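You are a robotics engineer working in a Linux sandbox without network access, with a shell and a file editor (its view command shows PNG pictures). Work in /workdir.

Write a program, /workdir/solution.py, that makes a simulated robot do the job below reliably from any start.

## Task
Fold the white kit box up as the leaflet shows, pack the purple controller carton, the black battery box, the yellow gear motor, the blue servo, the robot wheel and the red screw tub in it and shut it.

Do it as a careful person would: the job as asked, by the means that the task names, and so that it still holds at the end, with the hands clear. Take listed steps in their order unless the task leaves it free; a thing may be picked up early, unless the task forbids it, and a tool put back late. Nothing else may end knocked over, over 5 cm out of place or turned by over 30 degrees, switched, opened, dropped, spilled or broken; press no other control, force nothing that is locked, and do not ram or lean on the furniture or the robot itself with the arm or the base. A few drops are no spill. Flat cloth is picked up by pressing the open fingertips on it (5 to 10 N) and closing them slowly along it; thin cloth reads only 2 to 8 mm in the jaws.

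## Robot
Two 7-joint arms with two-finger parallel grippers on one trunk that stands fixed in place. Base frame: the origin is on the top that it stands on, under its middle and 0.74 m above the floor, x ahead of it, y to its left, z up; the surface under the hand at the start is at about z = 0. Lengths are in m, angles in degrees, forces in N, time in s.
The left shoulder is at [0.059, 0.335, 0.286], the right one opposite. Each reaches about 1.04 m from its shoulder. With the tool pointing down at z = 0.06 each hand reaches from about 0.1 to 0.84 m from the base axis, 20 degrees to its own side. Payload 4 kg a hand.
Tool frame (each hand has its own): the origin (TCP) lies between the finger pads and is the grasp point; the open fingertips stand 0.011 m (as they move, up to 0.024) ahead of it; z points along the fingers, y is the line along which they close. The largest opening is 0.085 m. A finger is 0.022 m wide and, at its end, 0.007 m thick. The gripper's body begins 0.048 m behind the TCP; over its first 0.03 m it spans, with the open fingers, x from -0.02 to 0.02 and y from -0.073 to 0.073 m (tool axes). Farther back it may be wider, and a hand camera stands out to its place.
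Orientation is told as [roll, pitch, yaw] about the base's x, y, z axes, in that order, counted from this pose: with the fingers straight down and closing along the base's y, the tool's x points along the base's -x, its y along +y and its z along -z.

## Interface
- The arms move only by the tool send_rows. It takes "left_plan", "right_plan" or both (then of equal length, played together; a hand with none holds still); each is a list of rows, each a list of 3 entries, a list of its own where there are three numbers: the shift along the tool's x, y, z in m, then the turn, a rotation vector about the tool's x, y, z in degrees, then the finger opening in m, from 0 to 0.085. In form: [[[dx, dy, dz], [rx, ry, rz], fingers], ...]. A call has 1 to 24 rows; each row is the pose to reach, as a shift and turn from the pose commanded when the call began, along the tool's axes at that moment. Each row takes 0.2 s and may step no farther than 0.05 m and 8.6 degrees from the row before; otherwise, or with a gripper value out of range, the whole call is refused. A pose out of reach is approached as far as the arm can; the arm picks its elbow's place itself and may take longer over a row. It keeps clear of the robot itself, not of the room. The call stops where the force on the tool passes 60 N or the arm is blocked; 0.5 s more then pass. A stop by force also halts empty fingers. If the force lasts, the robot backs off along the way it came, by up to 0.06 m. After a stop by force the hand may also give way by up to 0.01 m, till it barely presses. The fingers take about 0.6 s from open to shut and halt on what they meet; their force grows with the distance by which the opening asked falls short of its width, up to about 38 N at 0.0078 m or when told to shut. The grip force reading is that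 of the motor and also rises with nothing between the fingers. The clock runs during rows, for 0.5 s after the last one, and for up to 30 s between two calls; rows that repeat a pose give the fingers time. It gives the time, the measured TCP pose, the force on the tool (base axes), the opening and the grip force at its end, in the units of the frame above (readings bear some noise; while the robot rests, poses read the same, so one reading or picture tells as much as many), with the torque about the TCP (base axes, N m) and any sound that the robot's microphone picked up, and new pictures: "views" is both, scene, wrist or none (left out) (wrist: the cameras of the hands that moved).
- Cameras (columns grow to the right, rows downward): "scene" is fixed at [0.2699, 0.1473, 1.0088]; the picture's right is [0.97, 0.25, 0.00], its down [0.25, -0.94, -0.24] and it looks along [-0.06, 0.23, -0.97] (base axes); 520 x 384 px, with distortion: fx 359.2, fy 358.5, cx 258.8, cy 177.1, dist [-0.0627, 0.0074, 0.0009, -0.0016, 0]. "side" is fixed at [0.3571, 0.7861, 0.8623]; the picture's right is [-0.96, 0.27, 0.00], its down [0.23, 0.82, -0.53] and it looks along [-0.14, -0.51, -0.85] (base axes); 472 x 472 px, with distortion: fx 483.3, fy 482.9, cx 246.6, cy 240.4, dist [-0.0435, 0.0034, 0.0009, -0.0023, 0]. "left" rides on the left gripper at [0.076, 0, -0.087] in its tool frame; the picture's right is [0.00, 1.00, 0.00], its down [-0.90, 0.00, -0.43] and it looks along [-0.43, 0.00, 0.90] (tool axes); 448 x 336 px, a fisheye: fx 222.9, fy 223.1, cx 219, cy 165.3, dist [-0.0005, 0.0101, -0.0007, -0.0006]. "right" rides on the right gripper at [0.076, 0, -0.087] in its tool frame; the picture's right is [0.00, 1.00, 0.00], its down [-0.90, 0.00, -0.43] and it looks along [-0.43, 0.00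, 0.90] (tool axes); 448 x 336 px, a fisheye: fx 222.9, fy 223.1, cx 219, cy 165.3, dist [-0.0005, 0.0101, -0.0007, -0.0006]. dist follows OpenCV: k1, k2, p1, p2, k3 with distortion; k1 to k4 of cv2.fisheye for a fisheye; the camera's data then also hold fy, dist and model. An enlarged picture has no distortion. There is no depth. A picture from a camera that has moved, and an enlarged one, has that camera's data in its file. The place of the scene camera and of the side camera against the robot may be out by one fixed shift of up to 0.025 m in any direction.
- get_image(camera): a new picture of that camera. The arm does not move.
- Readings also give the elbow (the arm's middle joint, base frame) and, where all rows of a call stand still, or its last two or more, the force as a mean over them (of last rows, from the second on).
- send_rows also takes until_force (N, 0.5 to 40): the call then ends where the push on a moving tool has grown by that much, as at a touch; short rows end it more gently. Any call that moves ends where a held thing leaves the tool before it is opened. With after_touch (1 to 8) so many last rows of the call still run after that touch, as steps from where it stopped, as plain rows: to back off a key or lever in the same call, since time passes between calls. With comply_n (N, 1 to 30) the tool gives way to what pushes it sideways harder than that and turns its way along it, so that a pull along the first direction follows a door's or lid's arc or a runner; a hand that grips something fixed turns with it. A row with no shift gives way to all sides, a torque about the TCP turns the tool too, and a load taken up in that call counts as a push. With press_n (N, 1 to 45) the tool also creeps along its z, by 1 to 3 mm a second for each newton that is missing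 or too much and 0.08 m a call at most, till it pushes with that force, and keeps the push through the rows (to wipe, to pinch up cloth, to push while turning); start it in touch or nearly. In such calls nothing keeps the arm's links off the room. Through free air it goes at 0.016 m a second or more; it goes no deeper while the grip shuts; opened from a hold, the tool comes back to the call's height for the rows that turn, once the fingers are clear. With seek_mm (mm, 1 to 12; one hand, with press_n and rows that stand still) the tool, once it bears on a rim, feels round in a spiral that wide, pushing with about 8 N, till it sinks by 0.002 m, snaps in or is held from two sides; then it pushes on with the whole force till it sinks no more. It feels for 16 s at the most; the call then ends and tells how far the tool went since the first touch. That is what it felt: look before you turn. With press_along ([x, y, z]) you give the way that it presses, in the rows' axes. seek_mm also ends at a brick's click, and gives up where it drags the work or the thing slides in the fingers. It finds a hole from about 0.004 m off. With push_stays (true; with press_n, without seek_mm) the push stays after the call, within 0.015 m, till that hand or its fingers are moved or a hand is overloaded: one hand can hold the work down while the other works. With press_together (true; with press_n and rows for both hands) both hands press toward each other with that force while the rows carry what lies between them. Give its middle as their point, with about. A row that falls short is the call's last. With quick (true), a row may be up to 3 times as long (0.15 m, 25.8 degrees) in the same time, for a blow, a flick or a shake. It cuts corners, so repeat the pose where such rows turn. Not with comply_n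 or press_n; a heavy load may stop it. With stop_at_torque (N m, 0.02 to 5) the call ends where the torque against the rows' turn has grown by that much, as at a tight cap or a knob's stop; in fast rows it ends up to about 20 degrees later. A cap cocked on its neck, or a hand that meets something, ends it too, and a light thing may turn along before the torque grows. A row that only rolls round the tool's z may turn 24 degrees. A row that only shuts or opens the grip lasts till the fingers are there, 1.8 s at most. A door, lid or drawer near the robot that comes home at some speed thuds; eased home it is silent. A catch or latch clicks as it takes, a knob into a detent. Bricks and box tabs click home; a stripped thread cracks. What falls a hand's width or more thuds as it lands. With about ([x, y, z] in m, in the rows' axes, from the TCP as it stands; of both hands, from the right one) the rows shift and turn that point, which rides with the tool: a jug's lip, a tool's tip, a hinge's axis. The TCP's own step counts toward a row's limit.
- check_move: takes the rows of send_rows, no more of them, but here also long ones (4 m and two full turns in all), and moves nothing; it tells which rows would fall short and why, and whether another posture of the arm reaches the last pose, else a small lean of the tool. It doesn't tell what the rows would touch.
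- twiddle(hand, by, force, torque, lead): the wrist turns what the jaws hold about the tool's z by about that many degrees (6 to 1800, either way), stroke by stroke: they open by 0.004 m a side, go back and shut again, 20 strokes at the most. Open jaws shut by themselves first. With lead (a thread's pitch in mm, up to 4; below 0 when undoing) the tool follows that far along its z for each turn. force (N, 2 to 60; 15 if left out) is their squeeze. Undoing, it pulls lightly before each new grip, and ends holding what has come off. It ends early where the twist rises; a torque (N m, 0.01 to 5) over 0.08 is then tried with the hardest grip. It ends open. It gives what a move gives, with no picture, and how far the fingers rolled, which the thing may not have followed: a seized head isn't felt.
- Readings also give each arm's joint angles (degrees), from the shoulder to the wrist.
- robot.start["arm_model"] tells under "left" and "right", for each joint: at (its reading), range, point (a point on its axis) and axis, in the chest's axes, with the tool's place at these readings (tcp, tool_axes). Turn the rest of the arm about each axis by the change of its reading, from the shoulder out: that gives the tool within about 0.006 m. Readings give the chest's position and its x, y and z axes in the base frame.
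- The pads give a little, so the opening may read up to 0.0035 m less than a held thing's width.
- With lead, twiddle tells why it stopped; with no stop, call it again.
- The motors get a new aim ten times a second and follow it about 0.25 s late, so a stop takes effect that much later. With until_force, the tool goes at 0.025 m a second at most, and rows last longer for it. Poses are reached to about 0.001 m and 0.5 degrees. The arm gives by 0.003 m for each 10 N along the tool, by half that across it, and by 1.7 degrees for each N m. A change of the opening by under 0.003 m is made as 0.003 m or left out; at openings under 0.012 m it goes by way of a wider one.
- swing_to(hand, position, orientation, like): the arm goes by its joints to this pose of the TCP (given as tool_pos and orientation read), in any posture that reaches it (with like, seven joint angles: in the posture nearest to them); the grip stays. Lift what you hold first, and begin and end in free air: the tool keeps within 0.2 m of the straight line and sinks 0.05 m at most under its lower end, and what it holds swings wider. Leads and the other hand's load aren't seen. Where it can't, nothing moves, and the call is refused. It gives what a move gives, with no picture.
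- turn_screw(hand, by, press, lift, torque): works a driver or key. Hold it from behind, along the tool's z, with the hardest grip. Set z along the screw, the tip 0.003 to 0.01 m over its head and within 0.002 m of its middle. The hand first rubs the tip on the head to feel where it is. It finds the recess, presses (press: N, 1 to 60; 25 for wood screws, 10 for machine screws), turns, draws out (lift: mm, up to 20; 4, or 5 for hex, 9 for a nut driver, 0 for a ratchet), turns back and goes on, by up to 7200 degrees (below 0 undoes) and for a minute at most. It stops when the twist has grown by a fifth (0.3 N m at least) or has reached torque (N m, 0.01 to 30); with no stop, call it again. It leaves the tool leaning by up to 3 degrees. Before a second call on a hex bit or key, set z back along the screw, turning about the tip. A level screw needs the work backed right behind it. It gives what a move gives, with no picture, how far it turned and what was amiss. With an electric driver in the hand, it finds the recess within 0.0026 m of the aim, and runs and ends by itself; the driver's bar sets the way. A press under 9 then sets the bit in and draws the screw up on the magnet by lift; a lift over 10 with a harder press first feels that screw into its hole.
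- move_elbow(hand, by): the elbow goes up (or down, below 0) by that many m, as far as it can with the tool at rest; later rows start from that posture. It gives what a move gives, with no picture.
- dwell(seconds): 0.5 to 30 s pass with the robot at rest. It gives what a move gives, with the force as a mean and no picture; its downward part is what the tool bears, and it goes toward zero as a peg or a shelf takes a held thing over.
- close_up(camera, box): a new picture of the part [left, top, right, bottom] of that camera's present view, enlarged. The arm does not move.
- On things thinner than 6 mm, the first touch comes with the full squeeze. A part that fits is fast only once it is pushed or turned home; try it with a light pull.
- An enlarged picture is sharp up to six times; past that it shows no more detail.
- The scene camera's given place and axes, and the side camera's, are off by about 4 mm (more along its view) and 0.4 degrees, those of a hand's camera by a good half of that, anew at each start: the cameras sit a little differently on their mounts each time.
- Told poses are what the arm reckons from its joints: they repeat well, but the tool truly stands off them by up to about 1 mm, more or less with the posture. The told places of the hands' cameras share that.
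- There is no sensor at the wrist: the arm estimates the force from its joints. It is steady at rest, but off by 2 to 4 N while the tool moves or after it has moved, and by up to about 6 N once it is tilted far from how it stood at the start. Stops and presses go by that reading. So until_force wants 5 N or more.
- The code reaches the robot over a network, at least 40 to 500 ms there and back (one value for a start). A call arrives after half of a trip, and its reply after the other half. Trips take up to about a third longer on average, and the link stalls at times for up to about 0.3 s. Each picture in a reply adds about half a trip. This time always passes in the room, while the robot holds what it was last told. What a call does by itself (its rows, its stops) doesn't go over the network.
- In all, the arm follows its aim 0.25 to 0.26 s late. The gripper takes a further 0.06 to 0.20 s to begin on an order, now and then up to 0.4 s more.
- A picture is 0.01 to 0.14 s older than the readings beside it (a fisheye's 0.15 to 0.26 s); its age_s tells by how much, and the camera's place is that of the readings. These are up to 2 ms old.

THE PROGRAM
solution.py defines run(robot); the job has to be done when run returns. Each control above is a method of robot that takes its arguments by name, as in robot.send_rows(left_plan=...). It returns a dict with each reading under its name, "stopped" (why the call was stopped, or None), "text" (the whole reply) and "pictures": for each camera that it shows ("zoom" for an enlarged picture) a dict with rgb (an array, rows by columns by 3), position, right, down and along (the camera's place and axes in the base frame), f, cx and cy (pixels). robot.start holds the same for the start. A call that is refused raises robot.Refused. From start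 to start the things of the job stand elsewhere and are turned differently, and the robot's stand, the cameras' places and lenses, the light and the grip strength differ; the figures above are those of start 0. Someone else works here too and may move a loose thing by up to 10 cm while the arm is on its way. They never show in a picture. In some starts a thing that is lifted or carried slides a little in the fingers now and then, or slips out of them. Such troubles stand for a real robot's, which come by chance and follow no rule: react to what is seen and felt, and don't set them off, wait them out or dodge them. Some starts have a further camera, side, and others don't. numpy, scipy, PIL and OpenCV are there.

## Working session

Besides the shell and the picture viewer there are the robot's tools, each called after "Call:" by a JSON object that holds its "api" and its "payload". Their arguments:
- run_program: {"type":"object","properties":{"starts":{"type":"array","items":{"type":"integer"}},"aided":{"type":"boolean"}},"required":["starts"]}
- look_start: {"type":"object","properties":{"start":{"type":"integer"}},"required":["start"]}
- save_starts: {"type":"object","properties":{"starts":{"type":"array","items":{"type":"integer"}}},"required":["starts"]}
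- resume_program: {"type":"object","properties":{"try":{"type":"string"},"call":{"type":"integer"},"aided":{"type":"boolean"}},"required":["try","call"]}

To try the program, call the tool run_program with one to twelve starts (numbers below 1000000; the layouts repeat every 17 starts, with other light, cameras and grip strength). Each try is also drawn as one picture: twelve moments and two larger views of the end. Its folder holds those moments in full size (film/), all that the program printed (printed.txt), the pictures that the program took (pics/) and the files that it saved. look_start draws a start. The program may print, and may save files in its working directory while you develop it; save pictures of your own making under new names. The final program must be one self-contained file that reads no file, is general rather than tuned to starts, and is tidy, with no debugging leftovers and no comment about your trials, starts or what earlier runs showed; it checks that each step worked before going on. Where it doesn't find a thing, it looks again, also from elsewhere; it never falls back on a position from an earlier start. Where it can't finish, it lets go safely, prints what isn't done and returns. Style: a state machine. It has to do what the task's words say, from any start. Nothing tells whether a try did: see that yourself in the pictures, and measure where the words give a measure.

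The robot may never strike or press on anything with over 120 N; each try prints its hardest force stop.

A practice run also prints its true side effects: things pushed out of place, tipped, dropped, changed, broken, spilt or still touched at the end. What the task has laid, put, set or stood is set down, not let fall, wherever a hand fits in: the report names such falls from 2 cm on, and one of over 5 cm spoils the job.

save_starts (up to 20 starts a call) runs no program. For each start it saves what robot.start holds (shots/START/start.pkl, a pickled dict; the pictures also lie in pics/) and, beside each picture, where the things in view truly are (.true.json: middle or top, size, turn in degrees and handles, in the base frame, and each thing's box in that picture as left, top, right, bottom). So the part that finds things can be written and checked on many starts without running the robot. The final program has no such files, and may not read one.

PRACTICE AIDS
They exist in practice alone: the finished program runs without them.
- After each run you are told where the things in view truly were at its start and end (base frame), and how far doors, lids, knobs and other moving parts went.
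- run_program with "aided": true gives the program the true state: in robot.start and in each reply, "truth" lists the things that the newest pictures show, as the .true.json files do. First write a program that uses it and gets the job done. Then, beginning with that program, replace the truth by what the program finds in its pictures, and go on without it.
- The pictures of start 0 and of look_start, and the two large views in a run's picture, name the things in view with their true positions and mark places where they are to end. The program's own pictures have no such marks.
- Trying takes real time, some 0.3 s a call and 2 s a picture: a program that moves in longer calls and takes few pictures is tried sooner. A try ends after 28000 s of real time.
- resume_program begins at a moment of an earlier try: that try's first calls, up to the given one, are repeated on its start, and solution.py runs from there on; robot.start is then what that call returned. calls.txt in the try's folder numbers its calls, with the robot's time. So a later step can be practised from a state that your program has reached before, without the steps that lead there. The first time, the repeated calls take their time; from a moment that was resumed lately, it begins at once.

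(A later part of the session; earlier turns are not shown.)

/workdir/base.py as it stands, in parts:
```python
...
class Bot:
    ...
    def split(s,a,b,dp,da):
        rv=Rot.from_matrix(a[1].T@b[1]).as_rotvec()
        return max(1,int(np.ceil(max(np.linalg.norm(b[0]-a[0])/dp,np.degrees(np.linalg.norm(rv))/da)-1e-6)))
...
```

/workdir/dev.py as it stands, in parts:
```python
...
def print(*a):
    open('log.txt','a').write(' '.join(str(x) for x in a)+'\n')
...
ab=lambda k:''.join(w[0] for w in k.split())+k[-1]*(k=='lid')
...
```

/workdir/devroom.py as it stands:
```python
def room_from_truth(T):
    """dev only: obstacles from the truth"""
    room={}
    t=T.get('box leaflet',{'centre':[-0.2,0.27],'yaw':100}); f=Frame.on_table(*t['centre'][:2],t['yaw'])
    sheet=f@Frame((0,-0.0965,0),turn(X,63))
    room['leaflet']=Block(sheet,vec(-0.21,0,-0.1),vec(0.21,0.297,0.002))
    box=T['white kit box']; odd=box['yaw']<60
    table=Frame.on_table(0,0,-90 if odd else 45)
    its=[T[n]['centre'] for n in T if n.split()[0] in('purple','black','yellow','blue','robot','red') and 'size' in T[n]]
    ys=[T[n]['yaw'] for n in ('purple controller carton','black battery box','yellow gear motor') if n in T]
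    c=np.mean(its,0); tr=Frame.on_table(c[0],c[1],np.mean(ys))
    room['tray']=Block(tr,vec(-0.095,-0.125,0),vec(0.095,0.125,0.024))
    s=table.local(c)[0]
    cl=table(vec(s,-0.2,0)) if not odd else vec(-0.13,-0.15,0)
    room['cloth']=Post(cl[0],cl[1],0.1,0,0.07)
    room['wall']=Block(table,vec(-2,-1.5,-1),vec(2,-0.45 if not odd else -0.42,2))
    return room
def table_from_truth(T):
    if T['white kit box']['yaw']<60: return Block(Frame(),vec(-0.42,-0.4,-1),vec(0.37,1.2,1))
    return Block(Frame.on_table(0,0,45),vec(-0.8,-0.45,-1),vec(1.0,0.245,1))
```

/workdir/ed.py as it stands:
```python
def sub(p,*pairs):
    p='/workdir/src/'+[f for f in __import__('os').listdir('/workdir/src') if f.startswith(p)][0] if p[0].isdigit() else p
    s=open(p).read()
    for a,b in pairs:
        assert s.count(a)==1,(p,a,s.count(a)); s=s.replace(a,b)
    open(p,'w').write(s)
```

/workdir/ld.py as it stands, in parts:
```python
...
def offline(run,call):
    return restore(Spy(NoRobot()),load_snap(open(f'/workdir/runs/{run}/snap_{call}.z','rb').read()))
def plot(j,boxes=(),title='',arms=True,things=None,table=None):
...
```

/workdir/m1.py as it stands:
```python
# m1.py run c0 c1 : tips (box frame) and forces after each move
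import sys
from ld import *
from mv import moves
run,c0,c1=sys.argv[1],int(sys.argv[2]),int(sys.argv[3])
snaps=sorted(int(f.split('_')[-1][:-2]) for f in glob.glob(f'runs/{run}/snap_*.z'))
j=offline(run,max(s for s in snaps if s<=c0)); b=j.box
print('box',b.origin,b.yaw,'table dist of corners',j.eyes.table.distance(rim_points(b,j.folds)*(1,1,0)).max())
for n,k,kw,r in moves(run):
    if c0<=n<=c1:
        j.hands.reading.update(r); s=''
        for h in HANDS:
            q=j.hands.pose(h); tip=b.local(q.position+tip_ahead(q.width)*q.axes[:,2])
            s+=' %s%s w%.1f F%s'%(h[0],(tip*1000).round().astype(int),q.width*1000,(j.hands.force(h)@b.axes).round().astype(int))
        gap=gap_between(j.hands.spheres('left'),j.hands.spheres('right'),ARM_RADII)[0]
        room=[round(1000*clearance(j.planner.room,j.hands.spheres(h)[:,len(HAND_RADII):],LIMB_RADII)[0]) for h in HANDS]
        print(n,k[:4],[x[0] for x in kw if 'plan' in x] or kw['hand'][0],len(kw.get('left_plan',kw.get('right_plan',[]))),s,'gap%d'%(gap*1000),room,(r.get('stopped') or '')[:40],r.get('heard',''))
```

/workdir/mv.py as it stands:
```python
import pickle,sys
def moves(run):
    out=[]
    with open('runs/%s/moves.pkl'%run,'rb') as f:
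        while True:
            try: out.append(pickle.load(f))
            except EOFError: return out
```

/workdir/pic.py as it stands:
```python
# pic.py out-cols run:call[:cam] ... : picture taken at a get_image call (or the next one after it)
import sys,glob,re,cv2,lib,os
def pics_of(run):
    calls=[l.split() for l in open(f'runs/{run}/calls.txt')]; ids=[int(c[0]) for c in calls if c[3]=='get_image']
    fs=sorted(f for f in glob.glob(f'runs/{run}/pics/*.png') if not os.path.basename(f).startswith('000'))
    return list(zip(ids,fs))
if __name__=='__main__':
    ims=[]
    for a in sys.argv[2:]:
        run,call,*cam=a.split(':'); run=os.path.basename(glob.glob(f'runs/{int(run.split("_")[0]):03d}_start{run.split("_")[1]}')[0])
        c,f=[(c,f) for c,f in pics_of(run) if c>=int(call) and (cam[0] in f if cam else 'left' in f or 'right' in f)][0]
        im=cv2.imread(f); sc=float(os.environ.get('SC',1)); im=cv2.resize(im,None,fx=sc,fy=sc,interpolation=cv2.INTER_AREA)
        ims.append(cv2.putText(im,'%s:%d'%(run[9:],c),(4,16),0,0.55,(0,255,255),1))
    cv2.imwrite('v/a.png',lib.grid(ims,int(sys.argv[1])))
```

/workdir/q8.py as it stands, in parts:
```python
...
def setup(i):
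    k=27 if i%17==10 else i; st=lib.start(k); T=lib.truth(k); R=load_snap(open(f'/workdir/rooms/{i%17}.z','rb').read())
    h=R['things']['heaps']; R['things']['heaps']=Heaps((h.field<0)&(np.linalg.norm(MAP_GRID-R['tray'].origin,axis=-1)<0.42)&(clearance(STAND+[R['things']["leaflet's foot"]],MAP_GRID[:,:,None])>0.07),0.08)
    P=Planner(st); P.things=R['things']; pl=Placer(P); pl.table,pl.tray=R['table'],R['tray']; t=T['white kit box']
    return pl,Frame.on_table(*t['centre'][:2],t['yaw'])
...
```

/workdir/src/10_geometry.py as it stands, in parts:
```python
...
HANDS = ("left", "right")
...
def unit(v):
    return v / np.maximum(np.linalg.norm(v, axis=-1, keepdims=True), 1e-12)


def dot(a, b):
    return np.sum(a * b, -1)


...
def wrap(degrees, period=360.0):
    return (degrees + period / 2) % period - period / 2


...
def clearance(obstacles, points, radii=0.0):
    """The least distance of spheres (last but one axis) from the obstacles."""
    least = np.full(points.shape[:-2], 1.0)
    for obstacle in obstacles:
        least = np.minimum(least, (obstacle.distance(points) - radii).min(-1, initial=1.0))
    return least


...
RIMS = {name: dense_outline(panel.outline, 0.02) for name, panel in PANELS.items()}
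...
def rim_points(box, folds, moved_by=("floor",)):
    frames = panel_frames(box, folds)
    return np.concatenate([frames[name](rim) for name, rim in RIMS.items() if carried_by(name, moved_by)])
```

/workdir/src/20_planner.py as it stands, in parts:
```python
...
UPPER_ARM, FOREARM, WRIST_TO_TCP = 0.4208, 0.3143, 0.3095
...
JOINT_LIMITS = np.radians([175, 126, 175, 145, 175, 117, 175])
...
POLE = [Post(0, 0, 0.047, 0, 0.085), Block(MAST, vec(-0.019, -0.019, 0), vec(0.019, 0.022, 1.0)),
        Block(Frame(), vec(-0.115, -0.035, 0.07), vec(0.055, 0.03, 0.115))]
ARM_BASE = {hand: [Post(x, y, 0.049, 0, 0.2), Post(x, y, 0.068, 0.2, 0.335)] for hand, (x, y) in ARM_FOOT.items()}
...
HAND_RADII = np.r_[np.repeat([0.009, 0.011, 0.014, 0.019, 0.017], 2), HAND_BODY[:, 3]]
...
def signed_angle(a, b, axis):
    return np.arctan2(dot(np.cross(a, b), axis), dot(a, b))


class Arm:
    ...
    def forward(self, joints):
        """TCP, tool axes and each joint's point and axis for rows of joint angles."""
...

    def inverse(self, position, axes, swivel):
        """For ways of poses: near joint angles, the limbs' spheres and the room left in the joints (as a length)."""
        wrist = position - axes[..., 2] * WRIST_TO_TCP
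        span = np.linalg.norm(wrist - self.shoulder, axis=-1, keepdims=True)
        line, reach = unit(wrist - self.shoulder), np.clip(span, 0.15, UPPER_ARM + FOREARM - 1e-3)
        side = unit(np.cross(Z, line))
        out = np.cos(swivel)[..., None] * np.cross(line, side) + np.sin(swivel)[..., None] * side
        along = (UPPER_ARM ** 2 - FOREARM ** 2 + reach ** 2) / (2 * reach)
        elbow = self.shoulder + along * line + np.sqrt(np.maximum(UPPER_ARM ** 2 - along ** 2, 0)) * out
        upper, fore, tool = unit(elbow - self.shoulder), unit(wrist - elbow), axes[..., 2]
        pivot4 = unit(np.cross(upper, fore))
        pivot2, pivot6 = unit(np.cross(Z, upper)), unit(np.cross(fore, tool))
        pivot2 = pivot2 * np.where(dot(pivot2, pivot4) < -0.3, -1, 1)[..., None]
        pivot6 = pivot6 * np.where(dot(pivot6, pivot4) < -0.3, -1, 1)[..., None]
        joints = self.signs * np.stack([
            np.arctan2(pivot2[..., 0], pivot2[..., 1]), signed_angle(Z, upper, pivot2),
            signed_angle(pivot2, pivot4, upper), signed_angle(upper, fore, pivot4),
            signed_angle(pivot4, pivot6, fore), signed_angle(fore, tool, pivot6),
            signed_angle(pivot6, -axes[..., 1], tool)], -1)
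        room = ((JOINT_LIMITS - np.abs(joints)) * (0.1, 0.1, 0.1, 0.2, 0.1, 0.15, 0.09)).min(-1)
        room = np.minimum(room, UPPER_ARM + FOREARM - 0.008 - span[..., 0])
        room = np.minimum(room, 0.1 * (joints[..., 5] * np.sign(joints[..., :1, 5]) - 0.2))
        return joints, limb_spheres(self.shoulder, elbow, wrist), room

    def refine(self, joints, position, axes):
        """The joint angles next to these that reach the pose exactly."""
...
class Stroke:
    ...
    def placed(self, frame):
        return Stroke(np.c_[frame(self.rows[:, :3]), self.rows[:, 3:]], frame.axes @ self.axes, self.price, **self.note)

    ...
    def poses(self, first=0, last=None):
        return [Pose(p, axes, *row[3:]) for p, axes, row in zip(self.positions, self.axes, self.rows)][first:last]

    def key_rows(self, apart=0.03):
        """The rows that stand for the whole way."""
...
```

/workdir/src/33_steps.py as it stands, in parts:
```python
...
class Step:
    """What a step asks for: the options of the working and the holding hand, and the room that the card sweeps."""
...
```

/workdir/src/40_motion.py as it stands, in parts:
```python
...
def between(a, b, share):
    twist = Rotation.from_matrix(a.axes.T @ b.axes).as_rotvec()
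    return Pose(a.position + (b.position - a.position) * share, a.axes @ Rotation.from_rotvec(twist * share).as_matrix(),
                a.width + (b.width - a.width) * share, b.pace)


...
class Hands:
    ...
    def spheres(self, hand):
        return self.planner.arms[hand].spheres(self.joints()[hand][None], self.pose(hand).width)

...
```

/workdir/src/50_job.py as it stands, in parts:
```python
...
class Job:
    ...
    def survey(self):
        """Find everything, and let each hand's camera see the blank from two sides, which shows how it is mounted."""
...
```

View /workdir/v/a.png

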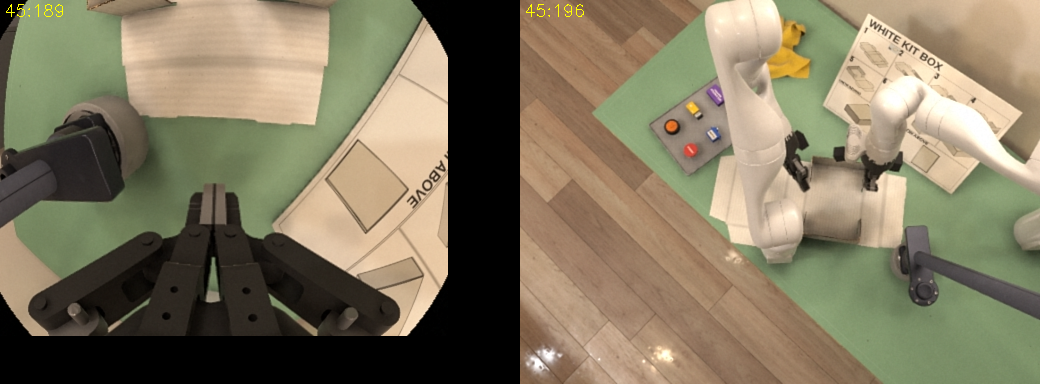

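```bash
cd /workdir && python3 -c "
from mv import *
for n,k,kw,r in moves('055_start34'):
    if n in (229,231,232,294,295): print(n,{q:v for q,v in r.items() if 'chest' not in q and 'elbow' not in q},'\n')
"; python3 m1.py 055_start34 285 296
```

```text
229 {'stopped': None, 'time': 598.3, 'left_tool_pos': [0.3532, 0.2751, 0.157], 'left_orientation': [0.0, -23.9, -111.4], 'left_wrist_force': [0.3, 0.7, 1.4], 'left_ft_torque': [0.06, 0.04, 0.16], 'left_width': 0.0141, 'left_gripper_force': 0.0, 'left_joint angles': [-12.0, 20.0, -1.9, 120.3, -24.0, 55.3, -41.9], 'right_tool_pos': [0.1399, 0.2406, 0.027], 'right_orientation': [-0.7, -14.2, 158.7], 'right_wrist_force': [-2.8, -1.2, 27.2], 'right_ft_torque': [-0.41, -0.2, 0.06], 'right_width': 0.0, 'right_gripper_force': 27.7, 'right_joint angles': [73.4, 52.2, -1.8, 81.4, -17.8, 45.6, -83.5], "right joints allow a turn about the tool's z of": [120.0, -130.0]} 

231 {'stopped': None, 'time': 605.1, 'left_tool_pos': [0.2931, 0.2953, 0.0963], 'left_orientation': [0.3, -24.2, -111.7], 'left_wrist_force': [0.8, 0.9, 3.7], 'left_ft_torque': [0.25, 0.2, 0.18], 'left_width': 0.0726, 'left_gripper_force': 0.2, 'left_joint angles': [-17.8, 24.2, -1.1, 133.6, -28.7, 41.3, -26.7], 'right_tool_pos': [0.1384, 0.2416, 0.027], 'right_orientation': [-0.9, -13.9, 158.9], 'right_wrist_force': [-4.2, 0.1, 25.7], 'right_ft_torque': [-0.06, -0.29, -0.04], 'right_width': 0.0, 'right_gripper_force': 28.2, 'right_joint angles': [73.8, 52.2, -1.6, 81.4, -17.6, 45.5, -83.8], "left joints allow a turn about the tool's z of": [330.0, -190.0]} 

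232 {'stopped': 'stopped in row 18 (right hand): the force on the tool passed its limit at 60 N (the readings are from after the stop); the commanded pose is now the measured one', 'time': 609.6, 'left_tool_pos': [0.257, 0.3083, 0.0591], 'left_orientation': [-3.5, -24.3, -110.1], 'left_wrist_force': [1.8, 2.8, 12.5], 'left_ft_torque': [0.07, 0.44, 0.04], 'left_width': 0.0502, 'left_gripper_force': 14.1, 'left_joint angles': [-19.8, 30.3, -0.1, 138.4, -29.8, 33.7, -21.3], 'right_tool_pos': [0.1408, 0.2419, 0.0277], 'right_orientation': [-0.7, -14.2, 158.6], 'right_wrist_force': [-1.4, 0.3, 3.7], 'right_ft_torque': [-0.35, -0.13, -0.06], 'right_width': 0.0, 'right_gripper_force': 27.8, 'right_joint angles': [73.4, 52.3, -1.7, 81.1, -17.8, 45.9, -83.6], "left joints allow a turn about the tool's z of": [330.0, -200.0], 'stops so far': '1, the hardest at 60 N', 'stopped in row 18 (right hand)': 'the force on the tool passed its limit at 60 N (the readings are from after the stop); the commanded pose is now the measured one'} 

294 {'stopped': None, 'time': 764.5, 'left_tool_pos': [0.3268, 0.33, 0.0421], 'left_orientation': [0.2, 0.0, -69.7], 'left_wrist_force': [-0.2, 1.0, 10.1], 'left_ft_torque': [-0.13, -0.17, -0.04], 'left_width': 0.0543, 'left_gripper_force': 33.3, 'left_joint angles': [18.4, 28.9, 24.4, 140.1, -42.0, 17.3, -66.3], 'right_tool_pos': [0.3701, 0.1901, 0.0785], 'right_orientation': [-15.5, 13.9, -163.4], 'right_wrist_force': [-2.5, -0.1, 13.0], 'right_ft_torque': [-0.4, -0.04, -0.24], 'right_width': 0.0, 'right_gripper_force': 29.7, 'right_joint angles': [38.0, 47.2, -32.6, 93.9, 44.9, 29.3, -75.7], "right joints allow a turn about the tool's z of": [190.0, -270.0], 'stops so far': '1, the hardest at 60 N'} 

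295 {'stopped': 'stopped in row 5 (right hand): the force on the tool passed its limit at 60 N (the readings are from after the stop); the commanded pose is now the measured one', 'time': 766.9, 'left_tool_pos': [0.3314, 0.3292, 0.1374], 'left_orientation': [0.9, -0.7, -68.8], 'left_wrist_force': [1.2, 1.4, 1.5], 'left_ft_torque': [-0.25, 0.12, -0.02], 'left_width': 0.0201, 'left_gripper_force': 0.1, 'left_joint angles': [39.8, 13.1, 47.8, 134.0, -16.8, 37.3, -90.6], 'right_tool_pos': [0.3682, 0.1889, 0.0796], 'right_orientation': [-15.6, 13.4, -163.3], 'right_wrist_force': [-2.0, -1.5, 1.6], 'right_ft_torque': [0.08, -0.02, -0.04], 'right_width': 0.0, 'right_gripper_force': 27.7, 'right_joint angles': [37.5, 47.2, -33.2, 93.9, 44.4, 29.7, -75.0], "left joints allow a turn about the tool's z of": [360.0, -130.0], 'stops so far': '2, the hardest at 60 N', 'stopped in row 5 (right hand)': 'the force on the tool passed its limit at 60 N (the readings are from after the stop); the commanded pose is now the measured one'} 

box [0.2806 0.247  0.    ] 109.92378801833361 table dist of corners -0.05762296170692316
286 send ['r'] 8  l[ 60 -86 121] w85.0 F[1 0 0] r[-39  36   4] w0.0 F[ 0  2 22] gap99 [316, 102]  
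288 send ['l'] 24  l[ 62 -47  52] w62.7 F[-1 -1  2] r[-39  36   4] w0.0 F[ 0  2 22] gap70 [292, 102]  
289 send ['l'] 24  l[ 62 -63  25] w54.0 F[-1 12 23] r[-39  36   4] w0.0 F[ 3  0 22] gap55 [300, 101]  
290 send ['l'] 3  l[ 62 -64  24] w54.0 F[-2 13 20] r[-39  36   4] w0.0 F[ 3  0 21] gap55 [299, 101]  
291 send ['r'] 16  l[ 62 -72  22] w53.6 F[ 0  0 11] r[-78 -71  56] w0.0 F[ 3  1 14] gap32 [298, 44]  
292 send ['r'] 6  l[ 62 -72  22] w53.6 F[ 0  1 10] r[-78 -71  56] w0.0 F[ 0  1 39] gap33 [298, 48]  
293 send ['l'] 3  l[ 62 -72  22] w54.3 F[1 1 9] r[-78 -71  56] w0.0 F[-1  2 39] gap34 [298, 48]  
294 send ['r'] 5  l[ 62 -72  22] w54.3 F[ 1  0 10] r[-78 -71  56] w0.0 F[ 1  2 13] gap31 [298, 46]  
295 send ['l'] 5  l[ 60 -76 113] w20.1 F[ 1 -2  2] r[-78 -68  57] w0.0 F[-1  2  2] gap68 [350, 43] stopped in row 5 (right hand): the force 
296 send ['l'] 2  l[ 61 -75 124] w20.1 F[ 1 -1  1] r[-78 -68  57] w0.0 F[-1  2  2] gap69 [358, 44]  
```

```bash
cd /workdir && python3 m1.py 055_start43 452 467; cat > m2.py <<'E'
import sys
from ld import *
from mv import moves
def swivel(arm,q):
    tcp,ax,pts,_=(a[0] for a in arm.forward(q[None])); e,w=pts[3],pts[5]
    line=unit(w-arm.shoulder); side=unit(np.cross(Z,line)); up=np.cross(line,side); d=e-arm.shoulder
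    return np.degrees(np.arctan2(d@side,d@up))
R=[]
for run in ['055_start43','055_start39','055_start50','055_start34']:
    j=offline(run,min(int(f.split('_')[-1][:-2]) for f in glob.glob(f'runs/{run}/snap_*.z'))); prev=None
    for n,k,kw,r in moves(run):
        if k=='send_rows' and prev and not r['stopped']:
            for h in HANDS:
                if h+'_plan' in kw:
                    arm=j.planner.arms[h]; q0=np.radians(prev[h+'_joint angles']); q1=np.radians(r[h+'_joint angles'])
                    p0,a0=(a[0] for a in arm.forward(q0[None])[:2]); q=q0
                    for sh,tw,w in kw[h+'_plan']: q=arm.refine(q,p0+a0@sh,a0@Rotation.from_rotvec(tw,degrees=True).as_matrix())
                    if np.abs(q1-q0).max()>0.3: R.append((run,n,h,np.degrees(q0).round(),np.degrees(q1).round(),np.degrees(q).round(),swivel(arm,q0),swivel(arm,q1),swivel(arm,q)))
        prev=r
A=np.array([r[-3:] for r in R]); print(len(A),'const err',np.percentile(abs(A[:,1]-A[:,0]),[50,90,100]),'pinv err',np.percentile(abs(A[:,1]-A[:,2]),[50,90,100]))
for r in sorted(R,key=lambda r:-abs(r[-2]-r[-3]))[:14]: print(r[0][-2:],r[1],r[2][0],*r[3:6],np.round(r[6:]))
E
python3 m2.py
```

```text
box [0.1563 0.1089 0.    ] 66.56965816986728 table dist of corners -0.0025935959008218656
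452 swin l 0  l[-38 271 481] w0.0 F[-2  0 -2] r[-100   -3  372] w36.0 F[2 1 0] gap144 [339, 105]  
453 swin l 0  l[-52 212 531] w0.0 F[-2 -1 -1] r[-100   -3  372] w36.0 F[2 1 0] gap116 [339, 105]  
454 swin l 0  l[128 -61 670] w0.0 F[-5 -4  0] r[-100   -3  372] w36.0 F[2 1 0] gap178 [368, 105]  
455 swin l 0  l[ 72 -85 155] w0.0 F[ 0 -1  0] r[-100   -3  372] w36.0 F[2 1 0] gap153 [246, 105]  
456 swin r 0  l[ 72 -85 155] w0.0 F[-1 -1  0] r[-15 176 196] w36.0 F[1 0 0] gap57 [246, 142]  
457 swin r 0  l[ 72 -85 155] w0.0 F[-1 -1  0] r[-17 205 169] w36.0 F[ 2 -1 -2] gap78 [246, 147]  
458 swin r 0  l[ 72 -85 155] w0.0 F[-1 -1  0] r[-35 273  86] w36.0 F[1 0 0] gap136 [246, 160]  
459 send ['r', 'l'] 1  l[ 72 -85 155] w0.0 F[-1 -1  0] r[-35 273  91] w60.0 F[0 0 0] gap139 [246, 161]  
463 send ['l'] 6  l[ 60 -72  55] w0.0 F[ 0 -2 12] r[-35 273  91] w60.0 F[0 0 0] gap146 [176, 161]  
465 send ['r'] 24  l[ 60 -72  55] w0.0 F[ 0 -2 13] r[-35 260  73] w1.9 F[1 3 0] gap117 [176, 151]  
466 send ['r'] 24  l[ 60 -72  56] w0.0 F[ 0 -1  3] r[-35  88 205] w1.9 F[ 2 -1  0] gap71 [177, -15] stopped in row 24 (right hand): the arm  
467 send ['l'] 7  l[ 67 -79 132] w0.0 F[-2  0 -2] r[-35  88 205] w1.9 F[ 2 -2  0] gap54 [232, -15]  
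157 const err [ 2.2653  6.229  39.8073] pinv err [0.2478 0.7681 3.5017]
50 370 l [ 32.  27. -44. 131.  29.  28. -62.] [-57.  51. -89. 119.  12.  64.  -2.] [-57.  52. -90. 119.  13.  64.  -3.] [21. 60. 61.]
50 371 l [-57.  51. -89. 119.  12.  64.  -2.] [-14.  20. -76. 130.  10.  40. -31.] [-15.  20. -77. 129.  10.  40. -31.] [60. 24. 24.]
34 173 r [ 40.  54. -46.  98.  40.  34.  22.] [ 71.  36. -10. 120.  32.   8. -27.] [ 70.  36. -11. 120.  33.   8. -28.] [-37.  -7.  -7.]
39 468 r [ 75.  41. -33.  98.  20.  46. -27.] [ 29.  51. -53.  76.  -0.  78.  15.] [ 29.  51. -53.  76.  -1.  79.  15.] [-22. -41. -41.]
34 174 r [ 71.  36. -10. 120.  32.   8. -27.] [ 94.  32.  17. 132.  15.   2. -48.] [ 95.  32.  17. 132.  16.   2. -49.] [-7.  8.  8.]
39 469 r [ 29.  51. -53.  76.  -0.  78.  15.] [ 57.  36. -44.  94.  12.  57. -14.] [ 57.  36. -43.  94.  12.  57. -13.] [-41. -27. -27.]
34 291 r [  60.   45.  -15.  106.   55.   15. -103.] [ 38.  47. -33.  94.  46.  29. -76.] [ 39.  47. -33.  93.  45.  30. -76.] [-12. -25. -25.]
50 548 r [ 38.  34. -70. 119.  58.  66.   1.] [ 49.  33. -52. 121.  79.  55. -13.] [ 48.  34. -54. 121.  80.  57. -14.] [-37. -28. -30.]
34 276 r [  81.   46.   -0.   89.    0.   46. -101.] [ 55.  49. -12.  83.  12.  49. -51.] [ 55.  49. -12.  83.  12.  49. -51.] [ -2. -10. -11.]
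34 286 r [ 49.  35. -31. 105.  43.  29. -90.] [  60.   45.  -14.  107.   56.   13. -103.] [  62.   46.  -12.  107.   56.   12. -104.] [-19. -11. -10.]
50 347 l [  8.  41. -12. 137. -60.  24. -11.] [ 12.  22.   0. 132. -39.  46. -33.] [ 12.  21.   0. 132. -39.  47. -34.] [9. 1. 1.]
50 73 r [ 81.  39.  12. 105. -13.  37. -57.] [ 98.  40.  24. 105. -25.  39. -97.] [ 98.  41.  24. 105. -25.  40. -97.] [ 6. 14. 15.]
50 343 l [ 12.  22.   0. 132. -39.  46. -34.] [  8.  41. -12. 137. -60.  24. -11.] [  8.  42. -12. 137. -61.  23. -10.] [1. 9. 9.]
50 72 r [ 64.  43.  -0.  95.   0.  42. -16.] [ 81.  39.  12. 105. -13.  37. -57.] [ 81.  39.  12. 105. -13.  37. -57.] [-1.  6.  7.]
```

```bash
cd /workdir && grep -E "^(SLIDE|FOLD)|move|^   ->" runs/055_start47/log.txt | cut -c1-150 | head -24; grep "seen box" runs/055_start47/log.txt | tail -1; python3 - <<'E'
from ld import *
j=offline('055_start47',186)
im=plot(j); import subprocess
subprocess.run('python3 pic.py 1 55_47:176:scene',shell=True)
a=cv2.imread('v/a.png'); im=cv2.resize(im,(a.shape[0],a.shape[0])); cv2.imwrite('v/a.png',np.hstack([a,im]))
E
```

```text
SLIDE left side t=58 call=33 
     move ('right', {}, 7, array([0.152, 0.161]), 113)
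FOLD left side t=80 call=53 m16 r z[0. 0.] x[1. 0.] @[-174    0] | l z[-0.  -0.7] x[-0.  -0.7] @[75 50]
   -> OK ls=86/87 lfe=-38/-38 lbe=-39/-40 pinch 0.0 moved 1,0  votes [-4512 -7275 -8216 -4592 -2783 -3257     0]
SLIDE right side t=115 call=70 
     move ('right', {'wall': 'left side'}, 19, array([0.172, 0.18 ]), 48)
FOLD right side t=141 call=80 m8 l z[0.  0.4] x[1. 0.] @[174  30] | r z[0.  0.5] x[-1.  0.] @[-75 -50]
   -> OK rs=87/86 rfe=-37/-37 rbe=-38/-40 pinch 0.0 moved 2,0  votes [-16075 -13402  -8953  -6061  -2214   -828      0]
FOLD right front ear t=182 call=101 m17 r z[0. 0.] x[-0. -1.] @[  80 -111] | l z[0.4 0.4] x[0.6 0.6] @[-30  50]
   -> OK rfe=93/93 pinch 0.0063 moved 2,-1  votes [-2122 -1689 -1297  -620  -403  -339     0]
FOLD left front ear t=220 call=119 m12 r z[0. 0.] x[-0. -1.] @[ -80 -111] | l z[ 0.5 -0.5] x[-0.7 -0.7] @[-60 105]
   -> OK lfe=93/94 pinch 0.0063 moved 1,1  votes [-1750 -1768 -1269  -541  -395  -255     0]
FOLD left back ear t=257 call=137 m9 r z[0.  0.2] x[ 0. -1.] @[-80 117] | l z[-0.4  0.4] x[ 0.6 -0.6] @[30  0]
   -> OK lbe=88/94 pinch 0.0063 moved 1,0  votes [-1332  -795  -614  -444  -348  -248     0]
SLIDE right back ear t=302 call=157 
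     move ('right', {'wall': 'right side'}, 12, array([0.091, 0.346]), 44)
FOLD right back ear t=323 call=167 m3 l z[-0.  -0.6] x[0.  0.8] @[ 80 111] | r z[0.5 0.5] x[ 0.7 -0.7] @[ 30 -50]
   -> OK rbe=88/94 pinch 0.0063 moved 1,0  votes [-3451 -2297 -1133  -241  -241  -241     0]
SLIDE front wall t=364 call=186 
     move None
SLIDE front wall t=364 call=186 
     move None
SLIDE front wall t=364 call=186 
     move None
     leriscsi seen box 89,345,44 d0.7 err -0.6,-1.2,0.5 
```

View /workdir/v/a.png

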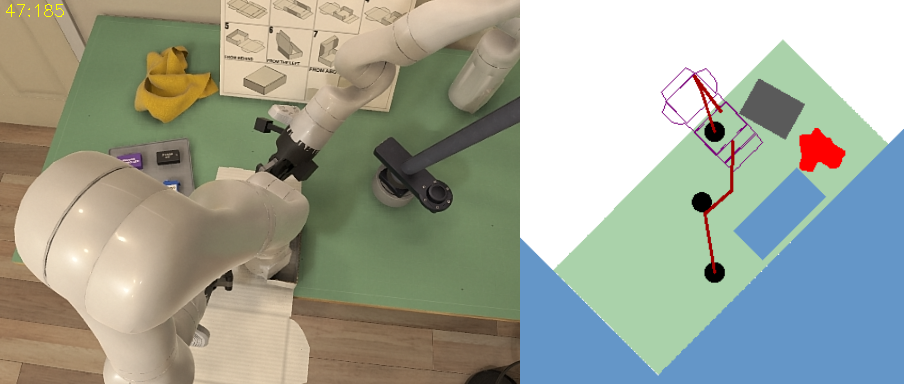

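```bash
cd /workdir && cp -r src src_bak7 && cat q8.py | head -30; python3 - <<'E'
from ed import sub
sub('20',('''    def inverse(self, position, axes, swivel):
        """For ways of poses: near joint angles, the limbs' spheres and the room left in the joints (as a length)."""
        wrist = position - axes[..., 2] * WRIST_TO_TCP
        span = np.linalg.norm(wrist - self.shoulder, axis=-1, keepdims=True)
        line, reach = unit(wrist - self.shoulder), np.clip(span, 0.15, UPPER_ARM + FOREARM - 1e-3)
''','''    def posture(self, wrist, axes, swivel):
        """Near joint angles and the elbow's place, for an elbow turned so far from its highest place."""
        span = np.linalg.norm(wrist - self.shoulder, axis=-1, keepdims=True)
        line, reach = unit(wrist - self.shoulder), np.clip(span, 0.15, UPPER_ARM + FOREARM - 1e-3)
'''),
('''        joints = self.signs * np.stack([
''','''        return self.signs * np.stack([
'''),
('''            signed_angle(pivot6, -axes[..., 1], tool)], -1)
        room = ((JOINT_LIMITS - np.abs(joints)) * (0.1, 0.1, 0.1, 0.2, 0.1, 0.15, 0.09)).min(-1)
        room = np.minimum(room, UPPER_ARM + FOREARM - 0.008 - span[..., 0])
''','''            signed_angle(pivot6, -axes[..., 1], tool)], -1), elbow

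    def inverse(self, position, axes, swivel):
        """For ways of poses: near joint angles, the limbs' spheres and the room left in the joints (as a length).

        The elbow drifts from its first swivel as it does in rows, where the joints move as little as they can."""
        wrist = position - axes[..., 2] * WRIST_TO_TCP
        joints, elbow = self.posture(wrist, axes, swivel)
        if joints.shape[1] > 1:
            swing = wrap(self.posture(wrist, axes, swivel + 0.05)[0] - joints, 2 * np.pi) / 0.05
            swing, steps = (swing[:, 1:] + swing[:, :-1]) / 2, wrap(np.diff(joints, axis=1), 2 * np.pi)
            drift = np.cumsum(-dot(swing, steps) / dot(swing, swing), 1)
            joints, elbow = self.posture(wrist, axes, swivel + np.pad(drift, ((0, 0), (1, 0))))
        room = ((JOINT_LIMITS - np.abs(joints)) * (0.1, 0.1, 0.1, 0.2, 0.1, 0.15, 0.09)).min(-1)
        room = np.minimum(room, UPPER_ARM + FOREARM - 0.008 - np.linalg.norm(wrist - self.shoulder, axis=-1))
'''))
E
cat > m3.py <<'E'
from ld import *
j=offline('055_start43',449); rng=np.random.default_rng(0)
for name in ['back wall','lid','inner wall','left wing']:
    st=Step(name,j.folds if name!='lid' else {**j.folds,'back wall':22}); E=[]
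    for opt in (st.work,st.hold):
      for h in HANDS:
        t=time.time(); sv=j.planner.survey(h,opt,j.box); dt=time.time()-t
        for i in rng.permutation(len(sv))[:12]:
            c=sv[i]; arm=j.planner.arms[h]; way=c.stroke.placed(j.box).poses(); q=arm.refine(c.joints[0],*way[0][:2])
            e0=arm.forward(q[None])[2][0,3]-c.spheres[0,len(HAND_RADII)+5]; Q=[q]
            for a,b in zip(way,way[1:]):
                n=int(np.linalg.norm(a.position-b.position)/0.015)+2
                for s in range(n): q=arm.refine(q,*between(a,b,(s+1)/n)[:2])
                Q.append(q)
            keys=opt.strokes[0].key_rows(); el=arm.forward(np.array(Q)[keys])[2][:,3]
            E.append(np.linalg.norm(el-c.spheres[:,len(HAND_RADII)+5],axis=1).max())
    print(name,len(E),(np.percentile(E,[50,90,100])*1000).round() if E else '')
E
python3 m3.py
```

```text
exec(open('/workdir/sim.py').read().split("if __name__")[0])
def setup(i):
    k=27 if i%17==10 else i; st=lib.start(k); T=lib.truth(k); R=load_snap(open(f'/workdir/rooms/{i%17}.z','rb').read())
    h=R['things']['heaps']; R['things']['heaps']=Heaps((h.field<0)&(np.linalg.norm(MAP_GRID-R['tray'].origin,axis=-1)<0.42)&(clearance(STAND+[R['things']["leaflet's foot"]],MAP_GRID[:,:,None])>0.07),0.08)
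    P=Planner(st); P.things=R['things']; pl=Placer(P); pl.table,pl.tray=R['table'],R['tray']; t=T['white kit box']
    return pl,Frame.on_table(*t['centre'][:2],t['yaw'])
if __name__=='__main__':
  for i in map(int,sys.argv[1:]):
    pl,box=setup(i); folds={}; out=[]; rng=np.random.default_rng(0); t0=time.process_time()
    for stage in STAGES:
        lat=Lattice(box,pl.planner.room,pl.table,rim_points(Frame(),folds),True)
        for name in stage[:1] if stage[0] in KINDS else stage:
            st=pl.ahead[name]; fit=np.minimum(lat.room_for(st.sweep,st.backing),lat.room)[:72]
            idx=np.argwhere(fit>0.005); home=lat.nodes[np.abs(lat.marks).sum(1).argmin()]
            fr=[lat.base.moved(*((n[1:]-home[1:])*CELL*PIXEL),lat.yaws[n[0]]) for n in idx[rng.permutation(len(idx))[:6000]]]
            fr=[f for f in fr if np.linalg.norm(f.origin-pl.tray.origin)<0.56]; N=len(fr); fr=fr[:250]
            m=np.array([(pl.plan(st,f,rough=True) or [-1])[0] for f in fr]+[-1]); b=[fr[k] for k in np.argsort(-m)[:3] if m[k]>-1]
            full=[((pl.plan(st,f) or [-1])[0],f) for f in b]; v,f=max(full,key=lambda p:p[0],default=(-1,box))
            out.append('%s %d/%d m%d(%d,%d,%d)'%(ab(name),(m>0.004).sum(),len(fr),v*1000,*(f.origin[:2]*100),f.yaw))
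        for name in stage: folds.update(outcomes(name)[-1])
    _print(i,'cpu',round(time.process_time()-t0),' | '.join(out),flush=True)
back wall 27 [ 7. 11. 54.]
lid 20 [ 8. 11. 12.]
inner wall 48 [ 8. 18. 65.]
left wing 24 [ 7.  9. 11.]
```

```bash
cd /workdir && cat > q10.py <<'E'
exec(open('/workdir/q8.py').read().split("if __name__=='__main__':\n  for")[0])
feet=[POLE[0],ARM_BASE['left'][0],ARM_BASE['right'][0]]
for i in range(17):
    pl,box=setup(i)
    _print(i,box.origin[:2].round(2),round(box.yaw),'floor %d'%(1000*clearance(feet,box(RIMS['floor'])+Z*0.01)),'all %d'%(1000*clearance(feet,rim_points(box,{})+Z*0.01)),
       [ab(n) for n in RIMS if clearance(feet,box(RIMS[n])+Z*0.01)<0])
E
python3 q10.py
```

```text
0 [0.23 0.25] 134 floor 28 all -10 ['tf', 'rs', 'rbe']
1 [0.31 0.35] 127 floor 92 all -10 ['ld', 'rw']
2 [0.33 0.38] 117 floor 137 all -10 ['ld', 'tf', 'rw']
3 [0.29 0.36] 130 floor 78 all -10 ['ld', 'rw']
4 [0.3  0.37] 110 floor 114 all -10 ['ld', 'tf']
5 [0.14 0.11] 126 floor 55 all 1 []
6 [0.28 0.31] 146 floor 45 all -9 ['rs', 'rbe']
7 [0.29 0.36] 143 floor 59 all -10 ['rbe', 'rw']
8 [0.22 0.22] 140 floor 41 all -10 ['ld', 'tf', 'rs']
9 [0.2  0.22] 144 floor 28 all -10 ['ld', 'tf', 'rs']
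10 [0.14 0.18] -12 floor 10 all -10 ['iw', 'bw', 'ld', 'lbe', 'lw']
11 [0.22 0.21] 124 floor 35 all -10 ['ld', 'tf', 'rs', 'rbe']
12 [0.11 0.12] 124 floor 36 all -10 ['bw', 'ld', 'rs', 'rfe']
13 [0.12 0.13] 113 floor 34 all -10 ['bw', 'ld', 'lbe', 'lw']
14 [0.27 0.33] 124 floor 55 all -10 ['ld', 'rbe', 'rw']
15 [0.32 0.37] 144 floor 92 all -4 ['rw']
16 [0.21 0.18] 139 floor 63 all -10 ['ld', 'tf']
```

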